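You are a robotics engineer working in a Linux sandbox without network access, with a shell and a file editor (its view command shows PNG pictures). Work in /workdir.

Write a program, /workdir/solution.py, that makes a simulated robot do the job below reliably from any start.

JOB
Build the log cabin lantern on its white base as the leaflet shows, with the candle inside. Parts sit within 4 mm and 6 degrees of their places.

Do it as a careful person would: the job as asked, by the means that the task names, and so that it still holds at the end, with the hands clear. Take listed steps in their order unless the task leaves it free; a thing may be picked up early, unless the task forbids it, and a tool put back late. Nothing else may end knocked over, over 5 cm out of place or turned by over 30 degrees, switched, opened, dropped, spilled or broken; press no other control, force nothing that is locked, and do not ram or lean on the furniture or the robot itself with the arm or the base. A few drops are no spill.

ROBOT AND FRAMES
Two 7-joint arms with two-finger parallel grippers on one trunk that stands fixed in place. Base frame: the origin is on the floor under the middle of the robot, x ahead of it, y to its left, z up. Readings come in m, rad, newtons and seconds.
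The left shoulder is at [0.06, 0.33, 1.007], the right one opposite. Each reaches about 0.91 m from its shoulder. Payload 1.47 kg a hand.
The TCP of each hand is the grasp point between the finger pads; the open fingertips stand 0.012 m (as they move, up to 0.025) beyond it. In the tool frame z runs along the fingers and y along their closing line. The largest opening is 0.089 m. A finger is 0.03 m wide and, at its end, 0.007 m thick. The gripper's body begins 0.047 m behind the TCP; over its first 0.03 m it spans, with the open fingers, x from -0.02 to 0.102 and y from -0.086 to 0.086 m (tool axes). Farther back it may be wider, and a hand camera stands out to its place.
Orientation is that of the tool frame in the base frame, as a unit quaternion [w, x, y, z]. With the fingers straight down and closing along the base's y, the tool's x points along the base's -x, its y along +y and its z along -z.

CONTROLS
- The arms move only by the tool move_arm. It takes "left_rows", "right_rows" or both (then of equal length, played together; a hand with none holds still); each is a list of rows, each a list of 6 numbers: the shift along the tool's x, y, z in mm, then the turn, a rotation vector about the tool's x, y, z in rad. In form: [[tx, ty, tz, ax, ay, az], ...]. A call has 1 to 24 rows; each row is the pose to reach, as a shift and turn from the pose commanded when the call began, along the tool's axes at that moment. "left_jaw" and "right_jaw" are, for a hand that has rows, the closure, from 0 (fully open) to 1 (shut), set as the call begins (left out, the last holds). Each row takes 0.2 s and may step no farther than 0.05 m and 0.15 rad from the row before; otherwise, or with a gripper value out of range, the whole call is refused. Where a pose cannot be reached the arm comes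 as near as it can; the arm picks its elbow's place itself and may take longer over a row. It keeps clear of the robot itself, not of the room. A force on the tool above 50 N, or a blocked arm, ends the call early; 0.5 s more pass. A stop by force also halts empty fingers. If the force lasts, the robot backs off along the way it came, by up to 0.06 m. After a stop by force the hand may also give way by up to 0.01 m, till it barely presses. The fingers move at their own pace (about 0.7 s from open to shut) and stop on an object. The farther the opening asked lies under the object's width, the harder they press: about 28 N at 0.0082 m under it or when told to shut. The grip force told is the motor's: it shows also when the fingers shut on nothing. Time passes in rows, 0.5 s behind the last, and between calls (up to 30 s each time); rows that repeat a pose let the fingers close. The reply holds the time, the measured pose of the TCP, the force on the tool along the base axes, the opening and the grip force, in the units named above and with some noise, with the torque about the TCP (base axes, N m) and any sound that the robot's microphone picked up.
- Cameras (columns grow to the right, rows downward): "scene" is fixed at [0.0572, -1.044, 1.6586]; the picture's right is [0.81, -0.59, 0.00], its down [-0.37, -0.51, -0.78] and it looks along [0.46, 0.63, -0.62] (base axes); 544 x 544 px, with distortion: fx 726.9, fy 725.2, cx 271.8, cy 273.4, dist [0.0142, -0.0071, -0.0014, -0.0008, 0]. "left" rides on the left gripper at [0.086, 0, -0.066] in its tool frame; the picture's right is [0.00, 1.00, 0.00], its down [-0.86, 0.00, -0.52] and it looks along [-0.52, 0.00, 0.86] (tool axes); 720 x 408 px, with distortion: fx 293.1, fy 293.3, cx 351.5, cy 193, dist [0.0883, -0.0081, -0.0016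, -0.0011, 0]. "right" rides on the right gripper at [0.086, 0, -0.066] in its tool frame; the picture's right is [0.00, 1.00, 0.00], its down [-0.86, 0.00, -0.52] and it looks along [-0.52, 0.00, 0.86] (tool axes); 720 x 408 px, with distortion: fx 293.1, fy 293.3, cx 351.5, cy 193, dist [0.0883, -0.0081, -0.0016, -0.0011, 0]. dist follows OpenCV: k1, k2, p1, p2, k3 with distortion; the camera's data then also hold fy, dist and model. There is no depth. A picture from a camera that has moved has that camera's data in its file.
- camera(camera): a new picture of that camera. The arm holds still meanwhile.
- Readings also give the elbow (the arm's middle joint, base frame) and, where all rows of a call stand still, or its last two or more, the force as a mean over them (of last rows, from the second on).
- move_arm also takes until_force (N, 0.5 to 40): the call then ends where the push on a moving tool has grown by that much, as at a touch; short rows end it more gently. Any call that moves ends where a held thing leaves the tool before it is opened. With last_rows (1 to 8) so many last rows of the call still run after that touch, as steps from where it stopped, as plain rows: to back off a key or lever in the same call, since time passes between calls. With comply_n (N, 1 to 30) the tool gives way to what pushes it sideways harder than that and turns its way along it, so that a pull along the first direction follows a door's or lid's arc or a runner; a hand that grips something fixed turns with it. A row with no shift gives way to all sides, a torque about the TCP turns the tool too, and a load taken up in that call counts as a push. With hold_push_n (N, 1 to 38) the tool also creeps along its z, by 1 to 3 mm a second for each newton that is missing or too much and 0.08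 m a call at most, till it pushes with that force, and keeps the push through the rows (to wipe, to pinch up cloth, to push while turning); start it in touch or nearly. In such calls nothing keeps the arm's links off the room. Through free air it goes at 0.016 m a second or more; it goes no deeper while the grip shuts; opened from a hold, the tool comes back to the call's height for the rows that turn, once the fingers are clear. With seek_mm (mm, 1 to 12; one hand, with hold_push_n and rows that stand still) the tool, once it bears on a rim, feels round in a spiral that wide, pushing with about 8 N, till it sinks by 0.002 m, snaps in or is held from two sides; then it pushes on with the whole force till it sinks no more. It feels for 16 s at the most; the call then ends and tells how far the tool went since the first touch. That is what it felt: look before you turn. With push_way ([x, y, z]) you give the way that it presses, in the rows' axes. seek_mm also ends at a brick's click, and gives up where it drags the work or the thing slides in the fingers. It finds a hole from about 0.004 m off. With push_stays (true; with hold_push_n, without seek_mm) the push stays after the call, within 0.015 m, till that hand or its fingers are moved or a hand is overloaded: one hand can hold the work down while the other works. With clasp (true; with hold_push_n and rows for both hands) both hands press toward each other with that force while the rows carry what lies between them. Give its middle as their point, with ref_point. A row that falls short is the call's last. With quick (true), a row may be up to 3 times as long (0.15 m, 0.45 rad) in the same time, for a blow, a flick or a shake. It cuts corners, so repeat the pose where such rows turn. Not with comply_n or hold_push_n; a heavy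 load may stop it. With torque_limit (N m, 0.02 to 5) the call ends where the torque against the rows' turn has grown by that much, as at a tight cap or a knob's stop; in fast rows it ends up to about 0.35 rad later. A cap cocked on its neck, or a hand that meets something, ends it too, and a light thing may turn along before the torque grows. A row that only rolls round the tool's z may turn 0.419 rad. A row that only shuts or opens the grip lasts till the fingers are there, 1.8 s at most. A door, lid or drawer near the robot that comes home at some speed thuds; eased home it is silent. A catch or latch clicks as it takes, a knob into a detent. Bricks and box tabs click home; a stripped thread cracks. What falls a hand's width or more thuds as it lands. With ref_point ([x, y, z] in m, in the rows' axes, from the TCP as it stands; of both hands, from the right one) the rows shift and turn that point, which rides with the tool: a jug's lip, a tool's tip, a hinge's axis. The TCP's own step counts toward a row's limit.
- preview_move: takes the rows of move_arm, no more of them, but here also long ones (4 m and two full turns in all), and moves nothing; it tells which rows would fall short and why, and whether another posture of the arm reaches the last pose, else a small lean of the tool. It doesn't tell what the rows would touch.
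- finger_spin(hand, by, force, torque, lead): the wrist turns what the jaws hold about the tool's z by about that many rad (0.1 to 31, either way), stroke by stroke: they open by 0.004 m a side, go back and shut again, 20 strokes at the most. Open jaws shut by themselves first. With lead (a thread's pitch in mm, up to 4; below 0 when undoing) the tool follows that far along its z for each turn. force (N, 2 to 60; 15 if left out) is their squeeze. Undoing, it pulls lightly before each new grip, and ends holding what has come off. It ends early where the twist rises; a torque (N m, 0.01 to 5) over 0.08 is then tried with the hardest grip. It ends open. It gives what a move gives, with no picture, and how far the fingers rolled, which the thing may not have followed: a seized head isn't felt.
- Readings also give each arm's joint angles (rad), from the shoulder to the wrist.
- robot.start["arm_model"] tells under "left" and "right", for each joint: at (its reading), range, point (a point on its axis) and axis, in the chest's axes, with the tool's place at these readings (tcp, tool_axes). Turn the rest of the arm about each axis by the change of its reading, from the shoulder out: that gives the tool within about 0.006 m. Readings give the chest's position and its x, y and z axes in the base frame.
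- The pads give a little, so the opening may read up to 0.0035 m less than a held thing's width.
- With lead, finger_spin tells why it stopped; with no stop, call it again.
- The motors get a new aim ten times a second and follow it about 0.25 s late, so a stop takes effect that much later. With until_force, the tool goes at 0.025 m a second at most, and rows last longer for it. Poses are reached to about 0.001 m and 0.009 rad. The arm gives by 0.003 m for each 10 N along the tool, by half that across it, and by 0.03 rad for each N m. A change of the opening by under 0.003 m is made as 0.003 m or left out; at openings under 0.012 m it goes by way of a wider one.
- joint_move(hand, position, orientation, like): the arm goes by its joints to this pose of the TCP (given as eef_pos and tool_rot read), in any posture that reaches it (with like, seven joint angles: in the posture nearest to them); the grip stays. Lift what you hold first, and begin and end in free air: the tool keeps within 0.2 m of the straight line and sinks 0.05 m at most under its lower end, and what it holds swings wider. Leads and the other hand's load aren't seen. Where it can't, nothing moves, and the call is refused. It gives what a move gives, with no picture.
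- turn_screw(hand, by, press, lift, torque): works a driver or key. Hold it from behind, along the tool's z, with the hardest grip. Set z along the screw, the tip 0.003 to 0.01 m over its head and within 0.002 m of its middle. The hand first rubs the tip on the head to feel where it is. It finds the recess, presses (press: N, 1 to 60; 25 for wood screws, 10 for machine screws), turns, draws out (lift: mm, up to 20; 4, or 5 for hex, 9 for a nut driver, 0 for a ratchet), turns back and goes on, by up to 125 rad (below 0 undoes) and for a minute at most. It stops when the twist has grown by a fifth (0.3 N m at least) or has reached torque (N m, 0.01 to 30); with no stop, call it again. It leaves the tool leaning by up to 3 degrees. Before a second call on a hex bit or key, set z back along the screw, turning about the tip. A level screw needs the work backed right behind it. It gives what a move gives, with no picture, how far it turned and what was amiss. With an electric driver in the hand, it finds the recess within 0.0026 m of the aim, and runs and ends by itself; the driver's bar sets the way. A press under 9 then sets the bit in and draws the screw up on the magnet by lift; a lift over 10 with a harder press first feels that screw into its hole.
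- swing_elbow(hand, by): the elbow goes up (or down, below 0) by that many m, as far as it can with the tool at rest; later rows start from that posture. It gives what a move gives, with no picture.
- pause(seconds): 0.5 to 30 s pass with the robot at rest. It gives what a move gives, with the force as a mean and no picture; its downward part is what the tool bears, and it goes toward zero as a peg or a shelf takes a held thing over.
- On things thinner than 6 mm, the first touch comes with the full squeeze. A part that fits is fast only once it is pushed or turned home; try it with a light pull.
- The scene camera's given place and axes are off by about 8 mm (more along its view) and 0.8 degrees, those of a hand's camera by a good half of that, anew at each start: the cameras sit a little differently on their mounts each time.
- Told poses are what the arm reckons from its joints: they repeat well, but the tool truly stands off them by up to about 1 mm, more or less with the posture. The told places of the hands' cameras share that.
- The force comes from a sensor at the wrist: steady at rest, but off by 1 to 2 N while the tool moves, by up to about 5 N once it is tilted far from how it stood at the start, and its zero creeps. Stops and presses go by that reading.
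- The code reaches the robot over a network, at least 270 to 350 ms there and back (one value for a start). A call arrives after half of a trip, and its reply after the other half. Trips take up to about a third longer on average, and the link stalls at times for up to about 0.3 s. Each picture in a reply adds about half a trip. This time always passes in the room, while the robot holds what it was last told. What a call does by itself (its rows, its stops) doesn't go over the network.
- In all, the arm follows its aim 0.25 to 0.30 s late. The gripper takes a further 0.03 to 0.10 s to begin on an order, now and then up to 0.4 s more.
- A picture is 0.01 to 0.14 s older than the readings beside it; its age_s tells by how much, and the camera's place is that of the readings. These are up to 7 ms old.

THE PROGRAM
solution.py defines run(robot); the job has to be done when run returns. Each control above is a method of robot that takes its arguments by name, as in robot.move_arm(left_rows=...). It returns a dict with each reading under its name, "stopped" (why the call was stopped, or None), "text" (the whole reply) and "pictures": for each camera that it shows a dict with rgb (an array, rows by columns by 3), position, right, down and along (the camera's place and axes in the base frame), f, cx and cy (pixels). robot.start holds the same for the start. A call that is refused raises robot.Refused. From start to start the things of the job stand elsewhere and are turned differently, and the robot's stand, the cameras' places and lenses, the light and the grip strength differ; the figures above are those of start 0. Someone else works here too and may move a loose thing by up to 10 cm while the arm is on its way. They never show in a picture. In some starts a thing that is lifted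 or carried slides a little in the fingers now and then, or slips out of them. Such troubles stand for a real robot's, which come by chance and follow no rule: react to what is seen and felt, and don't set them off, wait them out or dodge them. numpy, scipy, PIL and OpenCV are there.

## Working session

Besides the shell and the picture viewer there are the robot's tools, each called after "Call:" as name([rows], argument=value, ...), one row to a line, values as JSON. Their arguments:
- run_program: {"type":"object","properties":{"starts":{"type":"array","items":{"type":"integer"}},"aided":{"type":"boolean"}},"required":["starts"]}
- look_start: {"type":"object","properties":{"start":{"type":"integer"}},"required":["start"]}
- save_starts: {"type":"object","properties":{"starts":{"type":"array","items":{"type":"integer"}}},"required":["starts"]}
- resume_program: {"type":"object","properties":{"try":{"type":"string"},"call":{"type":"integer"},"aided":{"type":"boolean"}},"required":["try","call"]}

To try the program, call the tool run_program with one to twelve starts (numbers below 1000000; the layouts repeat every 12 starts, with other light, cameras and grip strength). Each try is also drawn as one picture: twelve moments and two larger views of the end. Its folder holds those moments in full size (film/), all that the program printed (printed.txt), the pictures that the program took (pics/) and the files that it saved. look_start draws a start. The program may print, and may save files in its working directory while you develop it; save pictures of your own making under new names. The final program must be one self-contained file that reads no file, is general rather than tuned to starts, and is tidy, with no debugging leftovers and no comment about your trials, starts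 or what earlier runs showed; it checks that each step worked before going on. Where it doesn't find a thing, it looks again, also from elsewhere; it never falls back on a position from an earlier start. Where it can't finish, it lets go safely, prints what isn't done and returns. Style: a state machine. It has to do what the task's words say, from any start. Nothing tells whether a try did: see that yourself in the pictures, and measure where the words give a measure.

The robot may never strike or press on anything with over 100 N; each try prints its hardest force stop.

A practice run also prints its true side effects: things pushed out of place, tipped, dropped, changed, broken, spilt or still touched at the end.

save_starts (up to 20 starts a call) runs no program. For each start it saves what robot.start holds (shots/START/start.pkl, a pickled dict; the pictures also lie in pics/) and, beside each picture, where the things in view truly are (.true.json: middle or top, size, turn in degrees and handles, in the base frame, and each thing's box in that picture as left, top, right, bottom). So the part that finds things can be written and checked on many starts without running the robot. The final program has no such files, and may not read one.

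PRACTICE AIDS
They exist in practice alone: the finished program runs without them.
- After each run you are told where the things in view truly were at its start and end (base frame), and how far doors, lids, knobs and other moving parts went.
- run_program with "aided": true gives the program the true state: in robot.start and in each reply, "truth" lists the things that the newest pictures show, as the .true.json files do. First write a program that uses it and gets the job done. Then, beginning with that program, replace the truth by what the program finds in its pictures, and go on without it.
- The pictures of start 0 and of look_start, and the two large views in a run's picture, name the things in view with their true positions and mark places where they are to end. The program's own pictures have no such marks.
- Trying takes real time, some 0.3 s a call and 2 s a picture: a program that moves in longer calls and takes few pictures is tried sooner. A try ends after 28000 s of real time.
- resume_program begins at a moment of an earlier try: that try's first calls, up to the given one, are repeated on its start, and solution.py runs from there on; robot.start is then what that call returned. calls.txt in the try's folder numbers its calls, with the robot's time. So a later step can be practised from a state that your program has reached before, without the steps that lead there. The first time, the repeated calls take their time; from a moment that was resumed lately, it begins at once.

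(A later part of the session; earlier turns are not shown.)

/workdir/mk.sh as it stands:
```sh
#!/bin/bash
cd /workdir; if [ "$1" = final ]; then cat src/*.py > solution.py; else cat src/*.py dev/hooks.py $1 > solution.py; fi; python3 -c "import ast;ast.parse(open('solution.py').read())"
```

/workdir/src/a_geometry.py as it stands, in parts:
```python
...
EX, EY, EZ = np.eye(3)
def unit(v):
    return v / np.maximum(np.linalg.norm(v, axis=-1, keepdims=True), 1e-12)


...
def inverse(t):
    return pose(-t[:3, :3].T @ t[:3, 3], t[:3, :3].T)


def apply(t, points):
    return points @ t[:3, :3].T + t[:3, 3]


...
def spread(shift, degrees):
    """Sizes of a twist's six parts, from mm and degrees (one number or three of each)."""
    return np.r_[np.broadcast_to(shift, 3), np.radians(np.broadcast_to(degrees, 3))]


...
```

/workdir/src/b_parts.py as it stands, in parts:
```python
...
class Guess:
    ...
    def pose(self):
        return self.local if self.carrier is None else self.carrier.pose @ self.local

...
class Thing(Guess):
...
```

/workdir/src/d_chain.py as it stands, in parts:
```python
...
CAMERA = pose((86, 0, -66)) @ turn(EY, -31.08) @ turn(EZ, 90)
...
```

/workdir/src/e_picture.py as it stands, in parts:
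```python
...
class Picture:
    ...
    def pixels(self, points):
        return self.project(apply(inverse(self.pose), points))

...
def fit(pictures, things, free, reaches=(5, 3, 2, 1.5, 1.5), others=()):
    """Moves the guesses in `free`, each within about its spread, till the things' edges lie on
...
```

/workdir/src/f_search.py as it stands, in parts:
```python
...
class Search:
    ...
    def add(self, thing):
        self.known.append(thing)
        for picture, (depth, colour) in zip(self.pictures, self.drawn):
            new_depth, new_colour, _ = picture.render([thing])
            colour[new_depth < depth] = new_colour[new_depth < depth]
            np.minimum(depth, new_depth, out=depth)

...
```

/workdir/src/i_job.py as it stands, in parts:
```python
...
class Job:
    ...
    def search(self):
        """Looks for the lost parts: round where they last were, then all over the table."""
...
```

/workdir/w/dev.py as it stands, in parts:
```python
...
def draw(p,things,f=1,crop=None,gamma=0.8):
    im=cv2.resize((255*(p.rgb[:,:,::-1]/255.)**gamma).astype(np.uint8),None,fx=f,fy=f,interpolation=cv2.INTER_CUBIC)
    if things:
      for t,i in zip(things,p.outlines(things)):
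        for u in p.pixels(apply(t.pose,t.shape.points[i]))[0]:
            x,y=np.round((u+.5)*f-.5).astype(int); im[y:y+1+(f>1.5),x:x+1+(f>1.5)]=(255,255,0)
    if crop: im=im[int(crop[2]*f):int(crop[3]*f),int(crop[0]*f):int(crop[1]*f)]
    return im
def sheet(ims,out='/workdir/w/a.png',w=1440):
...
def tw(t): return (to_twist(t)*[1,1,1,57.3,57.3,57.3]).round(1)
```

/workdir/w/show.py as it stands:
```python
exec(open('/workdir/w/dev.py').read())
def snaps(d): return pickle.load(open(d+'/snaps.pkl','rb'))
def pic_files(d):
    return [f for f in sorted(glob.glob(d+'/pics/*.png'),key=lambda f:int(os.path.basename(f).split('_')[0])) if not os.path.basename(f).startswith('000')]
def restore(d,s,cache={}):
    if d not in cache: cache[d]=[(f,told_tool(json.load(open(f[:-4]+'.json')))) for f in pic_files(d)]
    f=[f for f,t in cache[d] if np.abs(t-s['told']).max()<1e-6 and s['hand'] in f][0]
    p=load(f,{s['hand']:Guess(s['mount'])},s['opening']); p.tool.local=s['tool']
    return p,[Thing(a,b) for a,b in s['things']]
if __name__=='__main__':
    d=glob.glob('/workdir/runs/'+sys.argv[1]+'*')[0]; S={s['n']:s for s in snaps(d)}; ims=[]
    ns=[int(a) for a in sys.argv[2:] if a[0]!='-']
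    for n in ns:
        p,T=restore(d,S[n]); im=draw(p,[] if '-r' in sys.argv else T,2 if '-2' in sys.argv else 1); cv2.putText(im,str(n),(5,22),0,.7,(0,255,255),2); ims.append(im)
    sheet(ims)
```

```bash
cd /workdir && s(){ awk -v a=$2 -v b=$3 '$2>=a && $2<=b' runs/$1/log.txt | sed 's/stopped in row.*/STOP/; s/  */ /g' | cut -c1-130; echo; }; s 013_start4 166 186; s 013_start1 220 234; s 013_start2 250 268; python3 - <<'E'
import cv2
ims=[cv2.imread('/workdir/runs/013_start%d/film.png'%k)[600:,120:520] for k in (1,2,4)]
import numpy as np; cv2.imwrite('/workdir/w/a.png',np.hstack(ims))
E
ls runs/013_start1/film
```

```text
 348 166 see pale log e0.93 c0.52 s0.80 moved [-1. -0.1 1.6 0.1 0.3 -0.3] slack [-0.2 -0.2 0.4]
 352 167 move r 8 [766.5 -38.1 845.7] F [-0.1 -0.4 0.3] w22.9 
 352 168 see pale log e0.88 c0.46 s0.80 moved [-0.1 0. 0.2 0.1 0.1 0. ] slack [-0.1 -0.1 0.3]
 354 169 move r 2 [764.9 -35.9 845.8] F [ 0.2 -0.5 0.3] w22.9 
 354 170 see pale log e0.94 c0.46 s0.79 moved [-0. 0. 0.1 0.1 0.1 -0. ] slack [-0.1 0.1 0.4]
 354 170 LOWER
 359 171 move r 15 [766. -35.9 830.9] F [ 0.1 -0.3 1.4] w22.9 STOP
 361 172 move r 2 [764.8 -35.7 833.5] F [ 0.1 -0.6 0.2] w22.9 
 363 173 move r 7 [765.2 -35.4 830.6] F [-1. -0.8 4.3] w22.9 
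 364 174 move r 2 [766.2 -36.1 830.9] F [ 0.2 -0.4 1.1] w22.9 
 367 175 move r 7 [766.3 -36.1 830.9] F [ 0.1 -0.4 1.4] w22.9 STOP
 368 176 move r 2 [766.6 -36. 834.2] F [ 0.2 -0.8 0.2] w22.9 
 370 177 move r 7 [765.8 -35.7 830.8] F [ 0. -0.5 1.5] w22.9 STOP
 372 178 move r 2 [764.7 -36.1 834.2] F [ 0.1 -0.6 0.2] w22.9 
 374 179 move r 7 [765.6 -35.6 830.7] F [ 0. -0.4 1.4] w22.9 STOP
 376 180 move r 2 [765.5 -34.7 834. ] F [-0.1 -0.7 0.2] w22.9 
 378 181 move r 7 [766.7 -34.7 830.9] F [-0.2 -0.7 1.5] w22.9 STOP
 379 182 move r 2 [764.3 -37. 834.1] F [ 0. -0.5 0.4] w22.9 
 382 183 move r 7 [765.9 -37.3 830.9] F [ 0. -0.5 1.4] w22.9 STOP
 384 184 move r 7 [766.3 -35.5 869. ] F [-0.1 -0.6 0.1] w22.9 
 384 184 LINE_UP
 384 185 see pale log e0.94 c0.54 s0.78 moved [-0.7 0.3 1.5 -0. 0.9 -0.2] slack [-0. -0. 0.4]
 388 186 move r 8 [765.6 -35.6 843.6] F [-0.1 -0.6 0.3] w22.9 

 452 220 see gable e0.85 c0.83 s0.98 moved [ 0. -0.1 0.6 0.6 0.1 0.1] slack [0.1 0.1 1.1]
 455 221 move r 8 [710.3 -91.5 880.3] F [ 0. 0.2 -0.3] w22.5 
 455 222 see gable e0.86 c0.82 s0.98 moved [-0.1 -0. 0.1 -0. 0.1 -0. ] slack [ 0.2 -0.1 1.3]
 455 222 LOWER
 460 223 move r 15 [710.9 -91.1 867.7] F [-0.1 0.3 0.9] w22.5 STOP
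 461 224 move r 2 [708.9 -90.7 871.5] F [ 0.5 -0.2 -0.2] w22.5 
 463 225 move r 8 [710.3 -89.1 867.6] F [-0.2 0.4 1.2] w22.5 STOP
 465 226 move r 2 [709.2 -91.9 870.3] F [-0.1 0.9 -0.4] w22.5 
 467 227 move r 8 [710.6 -92.1 867.5] F [0.1 0.2 0.8] w22.5 STOP
 469 228 move r 2 [709.5 -91.3 870.7] F [-0.1 0. -0.2] w22.5 
 471 229 move r 8 [710. -91.3 867.3] F [0.2 0.3 1. ] w22.5 STOP
 472 230 move r 2 [709.5 -90.2 869.8] F [-0.2 0. -0.4] w22.5 
 475 231 move r 8 [709.3 -91.5 866.2] F [0.1 0.1 0.2] w22.5 STOP
 476 232 move r 2 [711.3 -90.6 868.9] F [-0.4 0. -0.3] w22.5 
 479 233 move r 7 [711.6 -90.8 865.4] F [-0.5 0.1 0.8] w22.5 STOP
 479 233 RELEASE
 480 234 move r 1 [711.5 -90.8 865.4] F [-0.3 0.3 0.4] w31.2 

 498 250 see ridge e0.75 c0.81 s0.83 moved [-0.2 -0. 0.1 -0.1 0.3 -0. ] slack [-0. 0.1 1. ]
 500 251 move r 2 [725.2 -51.4 912.7] F [-0.2 0.1 -0.3] w17.9 
 500 252 see ridge e0.75 c0.80 s0.83 moved [ 0. -0. 0.2 -0.1 0.1 0. ] slack [ 0.1 -0.1 0.9]
 500 252 LOWER
 505 253 move r 15 [725.4 -52.2 897.4] F [-0.4 0.2 0.6] w17.9 STOP
 506 254 move r 2 [724.4 -50.9 900.8] F [ 0.5 -0.2 -0.6] w17.9 
 509 255 move r 7 [724.3 -51.7 897.3] F [0.2 0.3 0.4] w17.9 STOP
 510 256 move r 2 [725.7 -50.5 900.5] F [-0.7 0.2 -0.3] w17.9 
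 513 257 move r 7 [726.5 -51.4 897.2] F [-0.7 0. 0.4] w17.9 STOP
 514 258 move r 2 [725.1 -50.8 900.7] F [ 0.1 0. -0.6] w17.9 
 517 259 move r 7 [725.6 -51. 897.4] F [-0.3 -0.2 0.2] w17.9 STOP
 518 260 move r 2 [724.7 -52. 900.4] F [ 1.2 -0.2 -0.2] w17.9 
 520 261 move r 7 [725. -50.9 897.2] F [ 0.2 -0.2 0.2] w17.9 STOP
 522 262 move r 2 [725.2 -48.9 899.9] F [-0.2 0.1 -0.9] w17.9 
 524 263 move r 7 [725.4 -51. 897.2] F [ 0.8 -0.2 3.6] w17.9 
 525 264 move r 2 [725.1 -52.2 897. ] F [0.7 0.2 0.7] w17.9 
 528 265 move r 7 [725.2 -51.7 896.7] F [-0.8 0.2 3.9] w17.9 
 528 265 RELEASE
 529 266 move r 1 [725.2 -51.6 896.5] F [-0.3 0.6 -0.1] w27.2 
 531 267 move r 6 [724.6 -52.1 933.2] F [-0.4 0.5 -0.3] w27.2 
 531 268 see ridge e0.68 c0.81 s0.92 moved [ 0.2 0. 0. -0.1 -0. -0.1] slack [ 0.1 -0. 0.9]
 531 268 seated ridge [ 0.6 -0.9 0. -0.1 -0. -0.3]
 531 268 CHOOSE
 531 268 plan board [551.2 -85.7 739.1] STAGE [683.3 -28.8 847.4] right z [ -0. 2. -10.] [ 5. 2. -8.] w 14.0 at [ 0.6 0. 41.4] cos
 531 268 APPROACH

00_0s.png
01_41s.png
02_88s.png
03_133s.png
04_166s.png
05_234s.png
06_293s.png
07_405s.png
08_502s.png
09_694s.png
10_811s.png
11_929s.png
```

View /workdir/w/a.png

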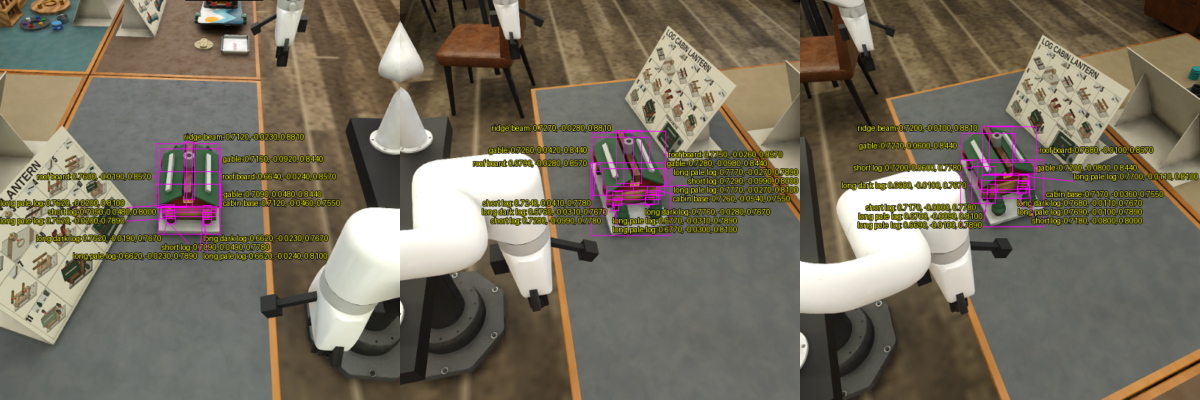

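```bash
cd /workdir && cat > w/t17.py <<'E'
import sys,glob,re,numpy as np
np.set_printoptions(precision=1,suppress=True,linewidth=200)
T={}
for d in sorted(sum([glob.glob('/workdir/runs/'+a+'*') for a in sys.argv[1:]],[])):
    L=open(d+'/log.txt').read().split('\n'); state=''; z=None
    for l in L:
        b=l[8:].strip()
        if b.startswith('plan'): kind=b[5:b.index('[')]+('r' if 'right' in b else 'l'); mv=np.zeros(6); first=True
        if b.isupper() and ' ' not in b: state=b
        if b.startswith('see') and state=='LINE_UP': mv+=np.array(re.search(r'moved \[(.*?)\]',b)[1].split(),float)
        if b.startswith('move'):
            zz=float(re.search(r'\[(.*?)\]',b)[1].split()[2])
            if state=='LOWER' and first: T.setdefault(kind,[]).append('%.1f/%.1f'%(mv[2],zz-z+17)); first=False
            z=zz
for k in sorted(T): print(k,*T[k])
E
python3 w/t17.py 012 013; s(){ awk -v a=$2 -v b=$3 '$2>=a && $2<=b' runs/$1/log.txt | sed 's/stopped in row.*/STOP/; s/  */ /g' | cut -c1-110; echo; }; s 013_start3 259 276;  s 013_start2 302 325
```

```text
board l 2.0/10.1 -0.7/0.7 -0.5/0.9
board r 0.6/-0.3 0.2/0.1 0.2/-0.1 0.1/0.1 -2.4/2.7 0.4/-1.2 0.8/1.7 0.2/-0.3 0.3/-0.3
candle l 0.0/1.2
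candle r -3.1/-1.1 -1.4/2.8 -0.3/0.0 -0.3/-0.8
chimney l 0.7/1.5 0.9/0.3 1.4/1.8
dark log l -0.2/0.6 -0.1/0.1 0.6/-0.3 1.3/1.0 0.0/0.0 0.0/0.3
dark log r 0.2/-1.2 0.3/0.9 0.7/1.1 1.1/0.1
gable l -3.1/0.7 -0.3/0.8 0.4/0.6 0.1/1.2 -0.4/0.7
gable r 0.2/0.1 0.7/4.4 -0.5/0.4 0.4/0.7 0.7/1.2
pale log l -0.7/0.5 -0.6/0.9 0.8/0.2 -0.5/0.9 0.3/0.0 -0.4/0.4 -0.1/0.6 -0.3/0.3 -0.7/0.6 -0.4/0.6 0.1/-0.2 0.1/0.9
pale log r 0.3/1.1 1.0/1.1 -0.4/0.0 -0.2/-0.7 1.4/0.8 1.0/0.5 1.7/3.0 1.9/2.1
ridge r -0.5/-1.0 -0.9/4.5 0.5/-0.5 -1.4/6.6 -0.7/-1.3 -1.7/1.7 -2.1/-0.7 -2.2/6.8 0.0/-0.2 0.4/-0.6
short log r 0.4/-0.1 0.1/0.0 -0.1/-0.4 0.0/0.2 3.1/0.3 -0.7/0.7 -0.4/0.2 0.2/0.5 0.2/1.6 0.1/0.8 -0.1/1.0 0.3/-0.7 0.4/-0.2 0.1/0.3 -0.1/0.0 0.0/0.7 0.0/-0.1 0.3/1.2 -0.6/0.2 0.1/0.9
tree r 0.0/-0.1 -0.2/-0.4 -0.1/-1.1 -0.8/-1.1 -0.5/-0.4 -0.2/-2.2
 522 259 join r 0 [713.1 -9.1 936.8] F [-0.1 0. -0.1] w18.1 
 522 259 LINE_UP
 522 260 see ridge e0.73 c0.75 s0.72 moved [-0.5 -0.2 -1.6 -0. -1.2 -0.2] slack [-0. 0.2 0.4]
 525 261 move r 7 [714.2 -9.4 913.6] F [-0.2 0. -0.1] w18.1 
 525 262 see ridge e0.66 c0.74 s0.73 moved [ 0.1 -0.8 -1. -1.4 -0.8 0.1] slack [-0.1 0. 0.4]
 528 263 move r 2 [713.8 -8.6 914.6] F [-0.1 -0.2 -0.1] w18.1 
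 528 264 see ridge e0.74 c0.74 s0.73 moved [-0.1 -0. 0.4 0. 0.4 0. ] slack [-0.1 0.1 0.3]
 528 264 LOWER
 532 265 move r 15 [713.9 -8.7 904.4] F [-0.4 -0.1 0.8] w18.1 STOP
 534 266 move r 2 [712.7 -9. 907.6] F [-0.2 0. 0.1] w18.1 
 536 267 move r 10 [713.1 -8.3 904.4] F [-0.4 0. 1.1] w18.1 STOP
 537 268 move r 2 [714.2 -8.2 907.6] F [-0.6 -0.3 0. ] w18.1 
 540 269 move r 10 [715.4 -9. 904.8] F [-0.2 0.5 1.3] w18.1 STOP
 541 270 move r 2 [713.6 -9.4 908.4] F [ 0. -0.3 0. ] w18.1 
 544 271 move r 10 [713.8 -7.9 901. ] F [-0.6 -0.3 0.8] w18.1 STOP
 545 272 move r 2 [713.3 -8.9 903.6] F [-0.4 0. -0.2] w18.1 
 547 273 move r 8 [713.5 -8.2 897.5] F [-0.9 -0.3 3.1] w18.1 
 547 273 RELEASE
 548 274 move r 1 [713.7 -8.9 895.3] F [-0.4 0.2 0.3] w26.8 
 551 275 move r 7 [713.3 -8.7 945.8] F [-0.5 -0.5 0.3] w26.8 
 551 276 see ridge e0.77 c0.80 s0.89 moved [ 0.7 -0. -0.1 -0.2 0. -0.4] slack [0.1 0.1 0.3]
 551 276 seated ridge [ 0.9 -0.8 -0. -0.2 0. 0.2]
 551 276 CHOOSE
 551 276 plan board [ 744.2 -313.2 738.9] STAGE [672.1 -3.7 847.4] right z [ -0. 2. -10.] [ 5. 2. -8.] w 14.0 
 551 276 APPROACH

 603 302 see board e0.84 c0.48 s0.96 moved [ 1.9 2.5 -3.1 0.1 -0.8 -0.5] slack [-0.5 0.3 0. ]
 608 303 move r 8 [ 774.5 -139.7 871.2] F [-0.1 0.8 -0.2] w6.1 
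 608 304 see board e0.92 c0.50 s0.92 moved [-0. -0.9 0.7 0.2 0.1 0.2] slack [-0.3 0.1 -0.2]
 608 304 LOWER
 613 305 move r 15 [ 775.7 -139.3 856.9] F [-0.1 0.7 1.1] w6.1 STOP
 614 306 move r 2 [ 774.3 -140. 860. ] F [ 0.1 0.2 -0.2] w6.1 
 616 307 move r 7 [ 775.5 -139.5 856.9] F [-0.3 1.1 0.9] w6.1 STOP
 617 308 move r 2 [ 774.1 -140.5 860.7] F [-0.4 0.7 -0.1] w6.1 
 620 309 move r 7 [ 775.3 -139.1 857.2] F [-0.7 0.7 0.8] w6.1 STOP
 621 310 move r 2 [ 774.3 -139.1 858.9] F [-0.1 0.6 -0.4] w6.1 
 624 311 move r 7 [ 776.3 -139.9 857.1] F [-1. 1. 1.5] w6.1 STOP
 625 312 move r 2 [ 773.9 -139.9 861.2] F [-0.2 0.5 -0.5] w6.1 
 628 313 move r 8 [ 774.3 -139.6 857.8] F [0.7 0.6 1.1] w6.1 STOP
 629 314 move r 2 [ 774.1 -140.5 859. ] F [-0.5 0.8 -0.8] w6.1 
 631 315 move r 7 [ 775.6 -140.9 856.9] F [-0.8 1.1 3.6] w6.1 
 632 316 move r 2 [ 775.1 -140.1 857.5] F [ 0.9 -0.7 2.4] w6.1 
 635 317 move r 7 [ 774.7 -136.9 857.2] F [-0.6 0.3 1.8] w6.1 STOP
 637 318 move r 7 [ 774.1 -139.7 894.6] F [ 0. 0.7 -0.5] w6.1 
 637 318 LINE_UP
 637 319 see board e0.68 c0.47 s0.98 moved [ 0.4 1.1 0.1 0.2 0.3 -0.3] slack [ 0.3 0.1 -0.2]
 640 320 move r 7 [ 773.4 -139.8 873.2] F [-0.2 0. -0.1] w6.1 
 640 321 see board e0.92 c0.48 s0.93 moved [-0.4 -0.9 -0. -0.1 -0.1 0.2] slack [ 0.1 0. -0.2]
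 640 321 LOWER
 645 322 move r 15 [ 773.9 -138.6 857.4] F [0.2 0.7 1.5] w6.1 STOP
 645 322 RELEASE
 647 323 move r 1 [ 772.3 -138.6 857.2] F [-0.5 0.2 0.1] w14.7 
 649 324 move r 7 [ 739.1 -168.7 879.4] F [-0.3 0.3 0.1] w14.7 
 649 325 see board e0.94 c0.50 s0.89 moved [-0.5 1.1 0.5 0.5 0.1 -0.4] slack [-0.1 -0.2 -0.8]
 649 325 seated board [-2. 2.3 0.5 0.5 0.1 -0.4]
 649 325 CHOOSE
 649 325 plan board [ 738.2 -340. 738.5] final [684.8 -28.9 847.9] right z [ 0. 2. -10.] [ 5. 2. -8.] w 14.0 a
 649 325 APPROACH
```

```bash
cd /workdir && cat > dev/x1.py <<'E'
def run(robot):
    r=robot.start; h='right'
    def P(r): return pose(1000*np.array(r[h+'_eef_pos']),Rotation.from_quat(np.roll(r[h+'_tool_rot'],-1)).as_matrix())
    def show(tag,r): print(tag,P(r)[:3,3].round(1),np.round(r[h+'_force'],1),np.round(r[h+'_wrist_torque'],2),round(r['t'],1),(r['stopped'] or '')[:260])
    def mv(tag,ds,**k):
        nonlocal r; t=P(r)
        r=robot.move_arm(right_rows=[[*map(float,t[:3,:3].T@np.array(d,float)),0,0,0] for d in ds],**k); show(tag,r)
    show('start',r); print([k for k in r if 'left' not in k and 'right' not in k])
    down=lambda: (P(r)[:3,:3].T@-EZ).tolist()
    mv('push4',[(0,0,0)]*6,hold_push_n=4,push_way=down())
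    mv('push4 comply',[(0,0,-.1*i) for i in range(1,9)],hold_push_n=4,push_way=down(),comply_n=2)
    mv('push8 comply',[(0,0,-.1*i) for i in range(1,9)],hold_push_n=8,push_way=down(),comply_n=2)
    print(r['text'][:900])
    robot.camera(camera='right')
E
./mk.sh dev/x1.py
```

```text
(no output)
```

Call:
resume_program(try="013_start1", call=223)

```text
start 1: the program ran to its end; ended at 468 s after 4 calls; force stops 0; side effects: cab gable1 is still touched; picture: runs/014_start1/film.png
truly, at the start (base frame, m): cabin base middle [0.712, -0.046, 0.755], turned -88.0 degrees; battery candle middle [0.528, 0.075, 0.758], turned -75.0 degrees; long dark log middle [0.637, 0.249, 0.751], turned -86.0 degrees; long dark log middle [0.81, 0.249, 0.751], turned -88.0 degrees; short log middle [0.592, -0.239, 0.751], turned -6.0 degrees; short log middle [0.579, -0.299, 0.751], turned 5.0 degrees; long pale log middle [0.539, 0.228, 0.751], turned -97.0 degrees; long pale log middle [0.697, 0.219, 0.751], turned -86.0 degrees; short log middle [0.589, -0.354, 0.751], turned 1.0 degrees; short log middle [0.595, -0.401, 0.751], turned -4.0 degrees; long pale log middle [0.589, 0.235, 0.751], turned -90.0 degrees; long pale log middle [0.75, 0.236, 0.751], turned -94.0 degrees; gable middle [0.642, 0.386, 0.773], turned 0.0 degrees; gable middle [0.803, -0.509, 0.773], turned -20.0 degrees; ridge beam middle [0.886, -0.344, 0.76], turned -106.0 degrees; roof board middle [0.548, -0.078, 0.751], turned -93.0 degrees
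truly, at the end (base frame, m): cabin base middle [0.712, -0.046, 0.755], turned -88.0 degrees; battery candle middle [0.711, -0.021, 0.774], turned -84.0 degrees; long dark log middle [0.662, -0.023, 0.767], turned -88.0 degrees; long dark log middle [0.762, -0.019, 0.767], turned -88.0 degrees; short log middle [0.709, 0.049, 0.778], turned 2.0 degrees; short log middle [0.715, -0.091, 0.778], turned 2.0 degrees; long pale log middle [0.662, -0.024, 0.81], turned -88.0 degrees; long pale log middle [0.662, -0.023, 0.789], turned -88.0 degrees; short log middle [0.709, 0.049, 0.8], turned 2.0 degrees; short log middle [0.715, -0.091, 0.8], turned 2.0 degrees; long pale log middle [0.762, -0.02, 0.81], turned -88.0 degrees; long pale log middle [0.762, -0.019, 0.789], turned -88.0 degrees; gable middle [0.709, 0.048, 0.844], turned 2.0 degrees; gable middle [0.716, -0.092, 0.847], turned 2.0 degrees; ridge beam middle [0.886, -0.344, 0.76], turned -106.0 degrees; roof board middle [0.548, -0.078, 0.751], turned -93.0 degrees
start [711.  -91.1 867.5] [-0.1  0.3  0.9] [-0. -0.  0.] 460.4 stopped in row 15 (right hand): the force on the tool changed by as much as was asked; the commanded pose now lies on the row's line, as far along as the tool got
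['stopped', 'text', 't', 'chest position', 'chest axes', 'pictures', 'arm_model']
push4 [710.2 -91.3 867.5] [-0.6 -0.2  3.7] [-0.1  0.   0. ] 462.5 
push4 comply [710.3 -91.2 867.5] [-0.7 -0.3  4.4] [-0.1  0.   0. ] 465.0 
push8 comply [710.5 -91.1 867.5] [ 0.8 -0.1  6.3] [-0.1  0.1  0. ] 467.5 
t: 467.5
left_eef_pos: [0.4496, 0.4497, 0.98]
left_tool_rot: [0.0, 1.0, -0.001, 0.0]
left_force: [0.2, -0.1, 0.2]
left_wrist_torque: [0.02, 0.02, -0.01]
left_grip_width: 0.0312
left_gripper_force: 0.0
left_joint angles: [-2.046, 0.674, 1.995, 2.189, -0.627, 1.325, 0.223]
left_elbow: [0.0269, 0.499, 1.2487]
right_eef_pos: [0.7105, -0.0911, 0.8675]
right_tool_rot: [0.003, 0.99, 0.021, 0.136]
right_force: [0.8, -0.1, 6.3]
right_wrist_torque: [-0.09, 0.1, 0.01]
right_grip_width: 0.0225
right_gripper_force: 24.0
right_joint angles: [-0.073, 0.792, 0.639, 1.407, -0.702, 0.897, 0.716]
right_elbow: [0.2999, -0.316, 1.1831]
right joints allow a turn about the tool's z of: [3.142, -3.84]
chest position: [-0.0001, -0.0001, 1.0069]
chest axes: [[1.0, 0.0, 0.0001], [0.0, 1.0, 0.0], [-0.0001, 0.0, 1.0]]
```

```bash
cd /workdir && python3 - <<'E'
s=open('dev/x1.py').read()
s=s[:s.index("    mv('push4',")].replace("; print([k for k in r if 'left' not in k and 'right' not in k])","")+'''    mv('seek',[(0,0,0)]*2,hold_push_n=5,push_way=down(),seek_mm=3)
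    print([l for l in r['text'].split('\\n') if not l.startswith(('left','right_','chest','t:'))])
    mv('rest',[(0,0,0)]*2)
'''
open('dev/x1.py','w').write(s)
E
./mk.sh dev/x1.py
```

```text
(no output)
```

Call:
resume_program(try="013_start1", call=223)

```text
start 1: the program ran to its end; ended at 479 s after 2 calls; force stops 0; side effects: cab gable1 is still touched; picture: runs/015_start1/film.png
truly, at the start (base frame, m): cabin base middle [0.712, -0.046, 0.755], turned -88.0 degrees; battery candle middle [0.528, 0.075, 0.758], turned -75.0 degrees; long dark log middle [0.637, 0.249, 0.751], turned -86.0 degrees; long dark log middle [0.81, 0.249, 0.751], turned -88.0 degrees; short log middle [0.592, -0.239, 0.751], turned -6.0 degrees; short log middle [0.579, -0.299, 0.751], turned 5.0 degrees; long pale log middle [0.539, 0.228, 0.751], turned -97.0 degrees; long pale log middle [0.697, 0.219, 0.751], turned -86.0 degrees; short log middle [0.589, -0.354, 0.751], turned 1.0 degrees; short log middle [0.595, -0.401, 0.751], turned -4.0 degrees; long pale log middle [0.589, 0.235, 0.751], turned -90.0 degrees; long pale log middle [0.75, 0.236, 0.751], turned -94.0 degrees; gable middle [0.642, 0.386, 0.773], turned 0.0 degrees; gable middle [0.803, -0.509, 0.773], turned -20.0 degrees; ridge beam middle [0.886, -0.344, 0.76], turned -106.0 degrees; roof board middle [0.548, -0.078, 0.751], turned -93.0 degrees
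truly, at the end (base frame, m): cabin base middle [0.712, -0.046, 0.755], turned -88.0 degrees; battery candle middle [0.711, -0.021, 0.774], turned -84.0 degrees; long dark log middle [0.662, -0.024, 0.767], turned -88.0 degrees; long dark log middle [0.762, -0.02, 0.767], turned -88.0 degrees; short log middle [0.709, 0.048, 0.778], turned 2.0 degrees; short log middle [0.715, -0.092, 0.778], turned 2.0 degrees; long pale log middle [0.664, -0.022, 0.81], turned -88.0 degrees; long pale log middle [0.663, -0.024, 0.789], turned -88.0 degrees; short log middle [0.711, 0.049, 0.8], turned 2.0 degrees; short log middle [0.717, -0.091, 0.8], turned 2.0 degrees; long pale log middle [0.764, -0.019, 0.81], turned -88.0 degrees; long pale log middle [0.763, -0.02, 0.789], turned -88.0 degrees; gable middle [0.712, 0.049, 0.844], turned 2.0 degrees; gable middle [0.718, -0.09, 0.844], turned 1.0 degrees; ridge beam middle [0.886, -0.344, 0.76], turned -106.0 degrees; roof board middle [0.548, -0.078, 0.751], turned -93.0 degrees
start [711.  -91.1 867.5] [-0.1  0.3  0.9] [-0. -0.  0.] 460.4 stopped in row 15 (right hand): the force on the tool changed by as much as was asked; the commanded pose now lies on the row's line, as far along as the tool got
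seek [712.2 -89.3 864. ] [-2.2  0.3  4.8] [-0.  0.  0.] 478.0 
["right joints allow a turn about the tool's z of: [3.142, -3.84]", 'the right tool went since the first touch: [0.002, 0.002, -0.0034]']
rest [712.3 -89.3 864. ] [-2.7  0.2  5. ] [-0.  0.  0.] 479.3
```

Call:
resume_program(try="013_start3", call=265)

```text
start 3: the program ran to its end; ended at 539 s after 2 calls; force stops 0; side effects: cab ridge is still touched; picture: runs/016_start3/film.png
truly, at the start (base frame, m): cabin base middle [0.712, -0.029, 0.755], turned -92.0 degrees; battery candle middle [0.564, 0.051, 0.758], turned -84.0 degrees; long dark log middle [0.643, 0.235, 0.751], turned -90.0 degrees; long dark log middle [0.807, 0.247, 0.751], turned -95.0 degrees; short log middle [0.6, -0.24, 0.751], turned 0.0 degrees; short log middle [0.591, -0.295, 0.751], turned -11.0 degrees; long pale log middle [0.547, 0.216, 0.751], turned -92.0 degrees; long pale log middle [0.7, 0.232, 0.751], turned -83.0 degrees; short log middle [0.582, -0.359, 0.751], turned -5.0 degrees; short log middle [0.597, -0.413, 0.751], turned -4.0 degrees; long pale log middle [0.589, 0.235, 0.751], turned -90.0 degrees; long pale log middle [0.751, 0.235, 0.751], turned -90.0 degrees; gable middle [0.585, 0.39, 0.773], turned 16.0 degrees; gable middle [0.858, -0.496, 0.773], turned -16.0 degrees; ridge beam middle [0.881, -0.338, 0.76], turned -81.0 degrees; roof board middle [0.556, -0.101, 0.751], turned -92.0 degrees
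truly, at the end (base frame, m): cabin base middle [0.712, -0.029, 0.755], turned -92.0 degrees; battery candle middle [0.713, -0.005, 0.774], turned -85.0 degrees; long dark log middle [0.764, -0.006, 0.767], turned -92.0 degrees; long dark log middle [0.664, -0.003, 0.767], turned -92.0 degrees; short log middle [0.717, 0.066, 0.778], turned -2.0 degrees; short log middle [0.711, -0.074, 0.778], turned -2.0 degrees; long pale log middle [0.764, -0.006, 0.789], turned -92.0 degrees; long pale log middle [0.664, -0.003, 0.81], turned -92.0 degrees; short log middle [0.716, 0.066, 0.8], turned -2.0 degrees; short log middle [0.711, -0.074, 0.8], turned -2.0 degrees; long pale log middle [0.764, -0.006, 0.81], turned -92.0 degrees; long pale log middle [0.664, -0.002, 0.789], turned -92.0 degrees; gable middle [0.717, 0.066, 0.844], turned -2.0 degrees; gable middle [0.713, -0.074, 0.844], turned -2.0 degrees; ridge beam middle [0.715, -0.003, 0.882], turned -92.0 degrees; roof board middle [0.556, -0.101, 0.751], turned -92.0 degrees
start [714.   -8.6 904.7] [-0.4 -0.1  0.8] [-0.1 -0.1 -0. ] 532.2 stopped in row 13 (right hand): the force on the tool changed by as much as was asked; the commanded pose now lies on the row's line, as far along as the tool got
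seek [715.5  -9.4 895.3] [-0.5 -0.4  0.8] [ 0.  -0.1 -0. ] 536.6 stopped in row 2 (right hand): it sank and bears again, or is held from two sides; the commanded pose is now the measured one
["right joints allow a turn about the tool's z of: [4.538, -2.094]", 'the right tool went since the first touch: [0.0015, -0.0012, -0.0093]', 'stopped in row 2 (right hand): it sank and bears again, or is held from two sides; the commanded pose is now the measured one']
rest [715.5  -9.3 895.3] [-1.  -0.3  1.9] [ 0.  -0.1 -0.1] 538.6
```

```bash
cd /workdir && cat > w/t18.py <<'E'
exec(open('/workdir/w/show.py').read().split("if __name__")[0])
ims=[]
for d,n,crop in (('013_start3',276,(200,520,0,260)),('013_start3',297,(150,470,60,320)),('013_start1',389,(200,520,60,320)),('013_start1',426,(200,520,100,360))):
    d='runs/'+d; S={s['n']:s for s in snaps(d)}; p,T=restore(d,S[n])
    if n==389: T.append(Thing('chimney',P(804.1,398.2,0)))
    ims.append(draw(p,T,2,crop))
    if n<300:
        r=[t for t in T if t.kind=='ridge'][0]; a=r.pose; fit([p],[r],{r:spread(2,2)},(4,3,2,1.5),T); print(tw(inverse(a)@r.pose))
sheet(ims,w=1280)
E
python3 w/t18.py
```

```text
[ 0.3 -0.2 -1.2 -0.6 -0.9 -0.2]
[ 2.5  0.3  2.4 -1.4  0.8 -0.6]
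```

View /workdir/w/a.png

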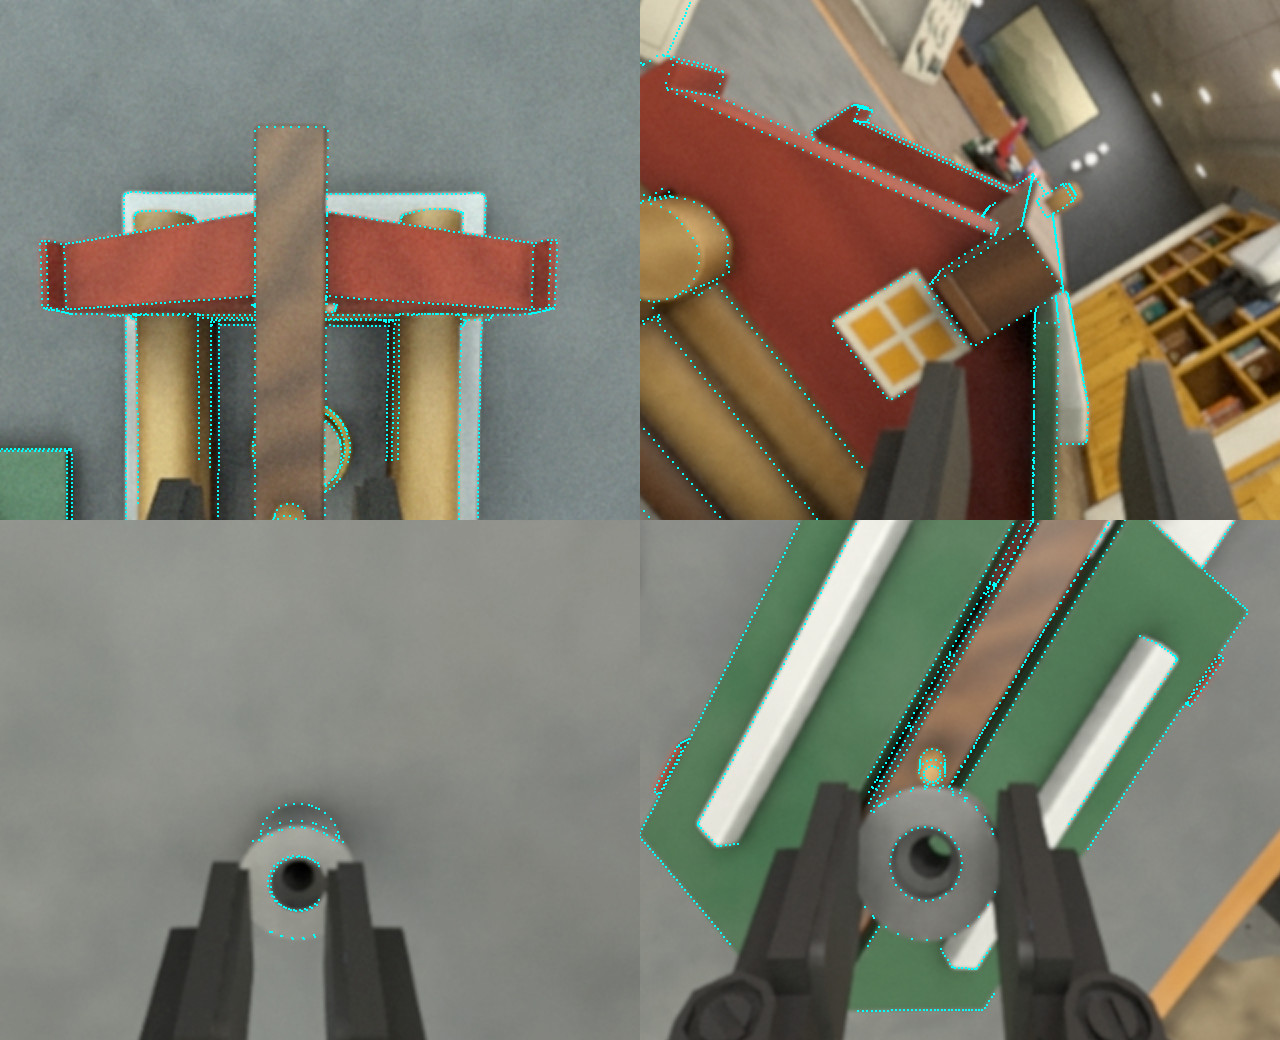

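```bash
cd /workdir && cat > w/t18.py <<'E'
exec(open('/workdir/w/show.py').read().split("if __name__")[0])
d='runs/013_start1'; SS=snaps(d); ims=[]
for kind,m in (('tree',3),('chimney',1)):
    C=[]
    for s in SS:
        if s['n']<25 or s['n']>365 or 290<s['n']<330:
            cam=s['told']@CAMERA
            for k,pl in s['things']:
                if k==kind:
                    v=apply(inverse(cam),pl[:3,3]+30*EZ); el=unit(cam[:3,3]-pl[:3,3]-30*EZ)[2]
                    if v[2]>50 and abs(v[0]/v[2])<.9 and abs(v[1]/v[2])<.45 and el<0.9: C.append((np.linalg.norm(v)*(.4+el),s['n'],id(s),s,pl))
    C.sort(key=lambda c:c[:3]); seen=set()
    for c in C:
        if c[1] in seen: continue
        seen.add(c[1]); p,T=restore(d,c[3]); u=p.pixels(c[4][:3,3]+35*EZ)[0]; cr=(max(u[0]-55,0),u[0]+55,max(u[1]-55,0),u[1]+55)
        ims+=[draw(p,[],3,cr),draw(p,T,3,cr)]
        if len(seen)>=m: break
sheet(ims,w=1330)
E
python3 w/t18.py
```

```text
(no output)
```

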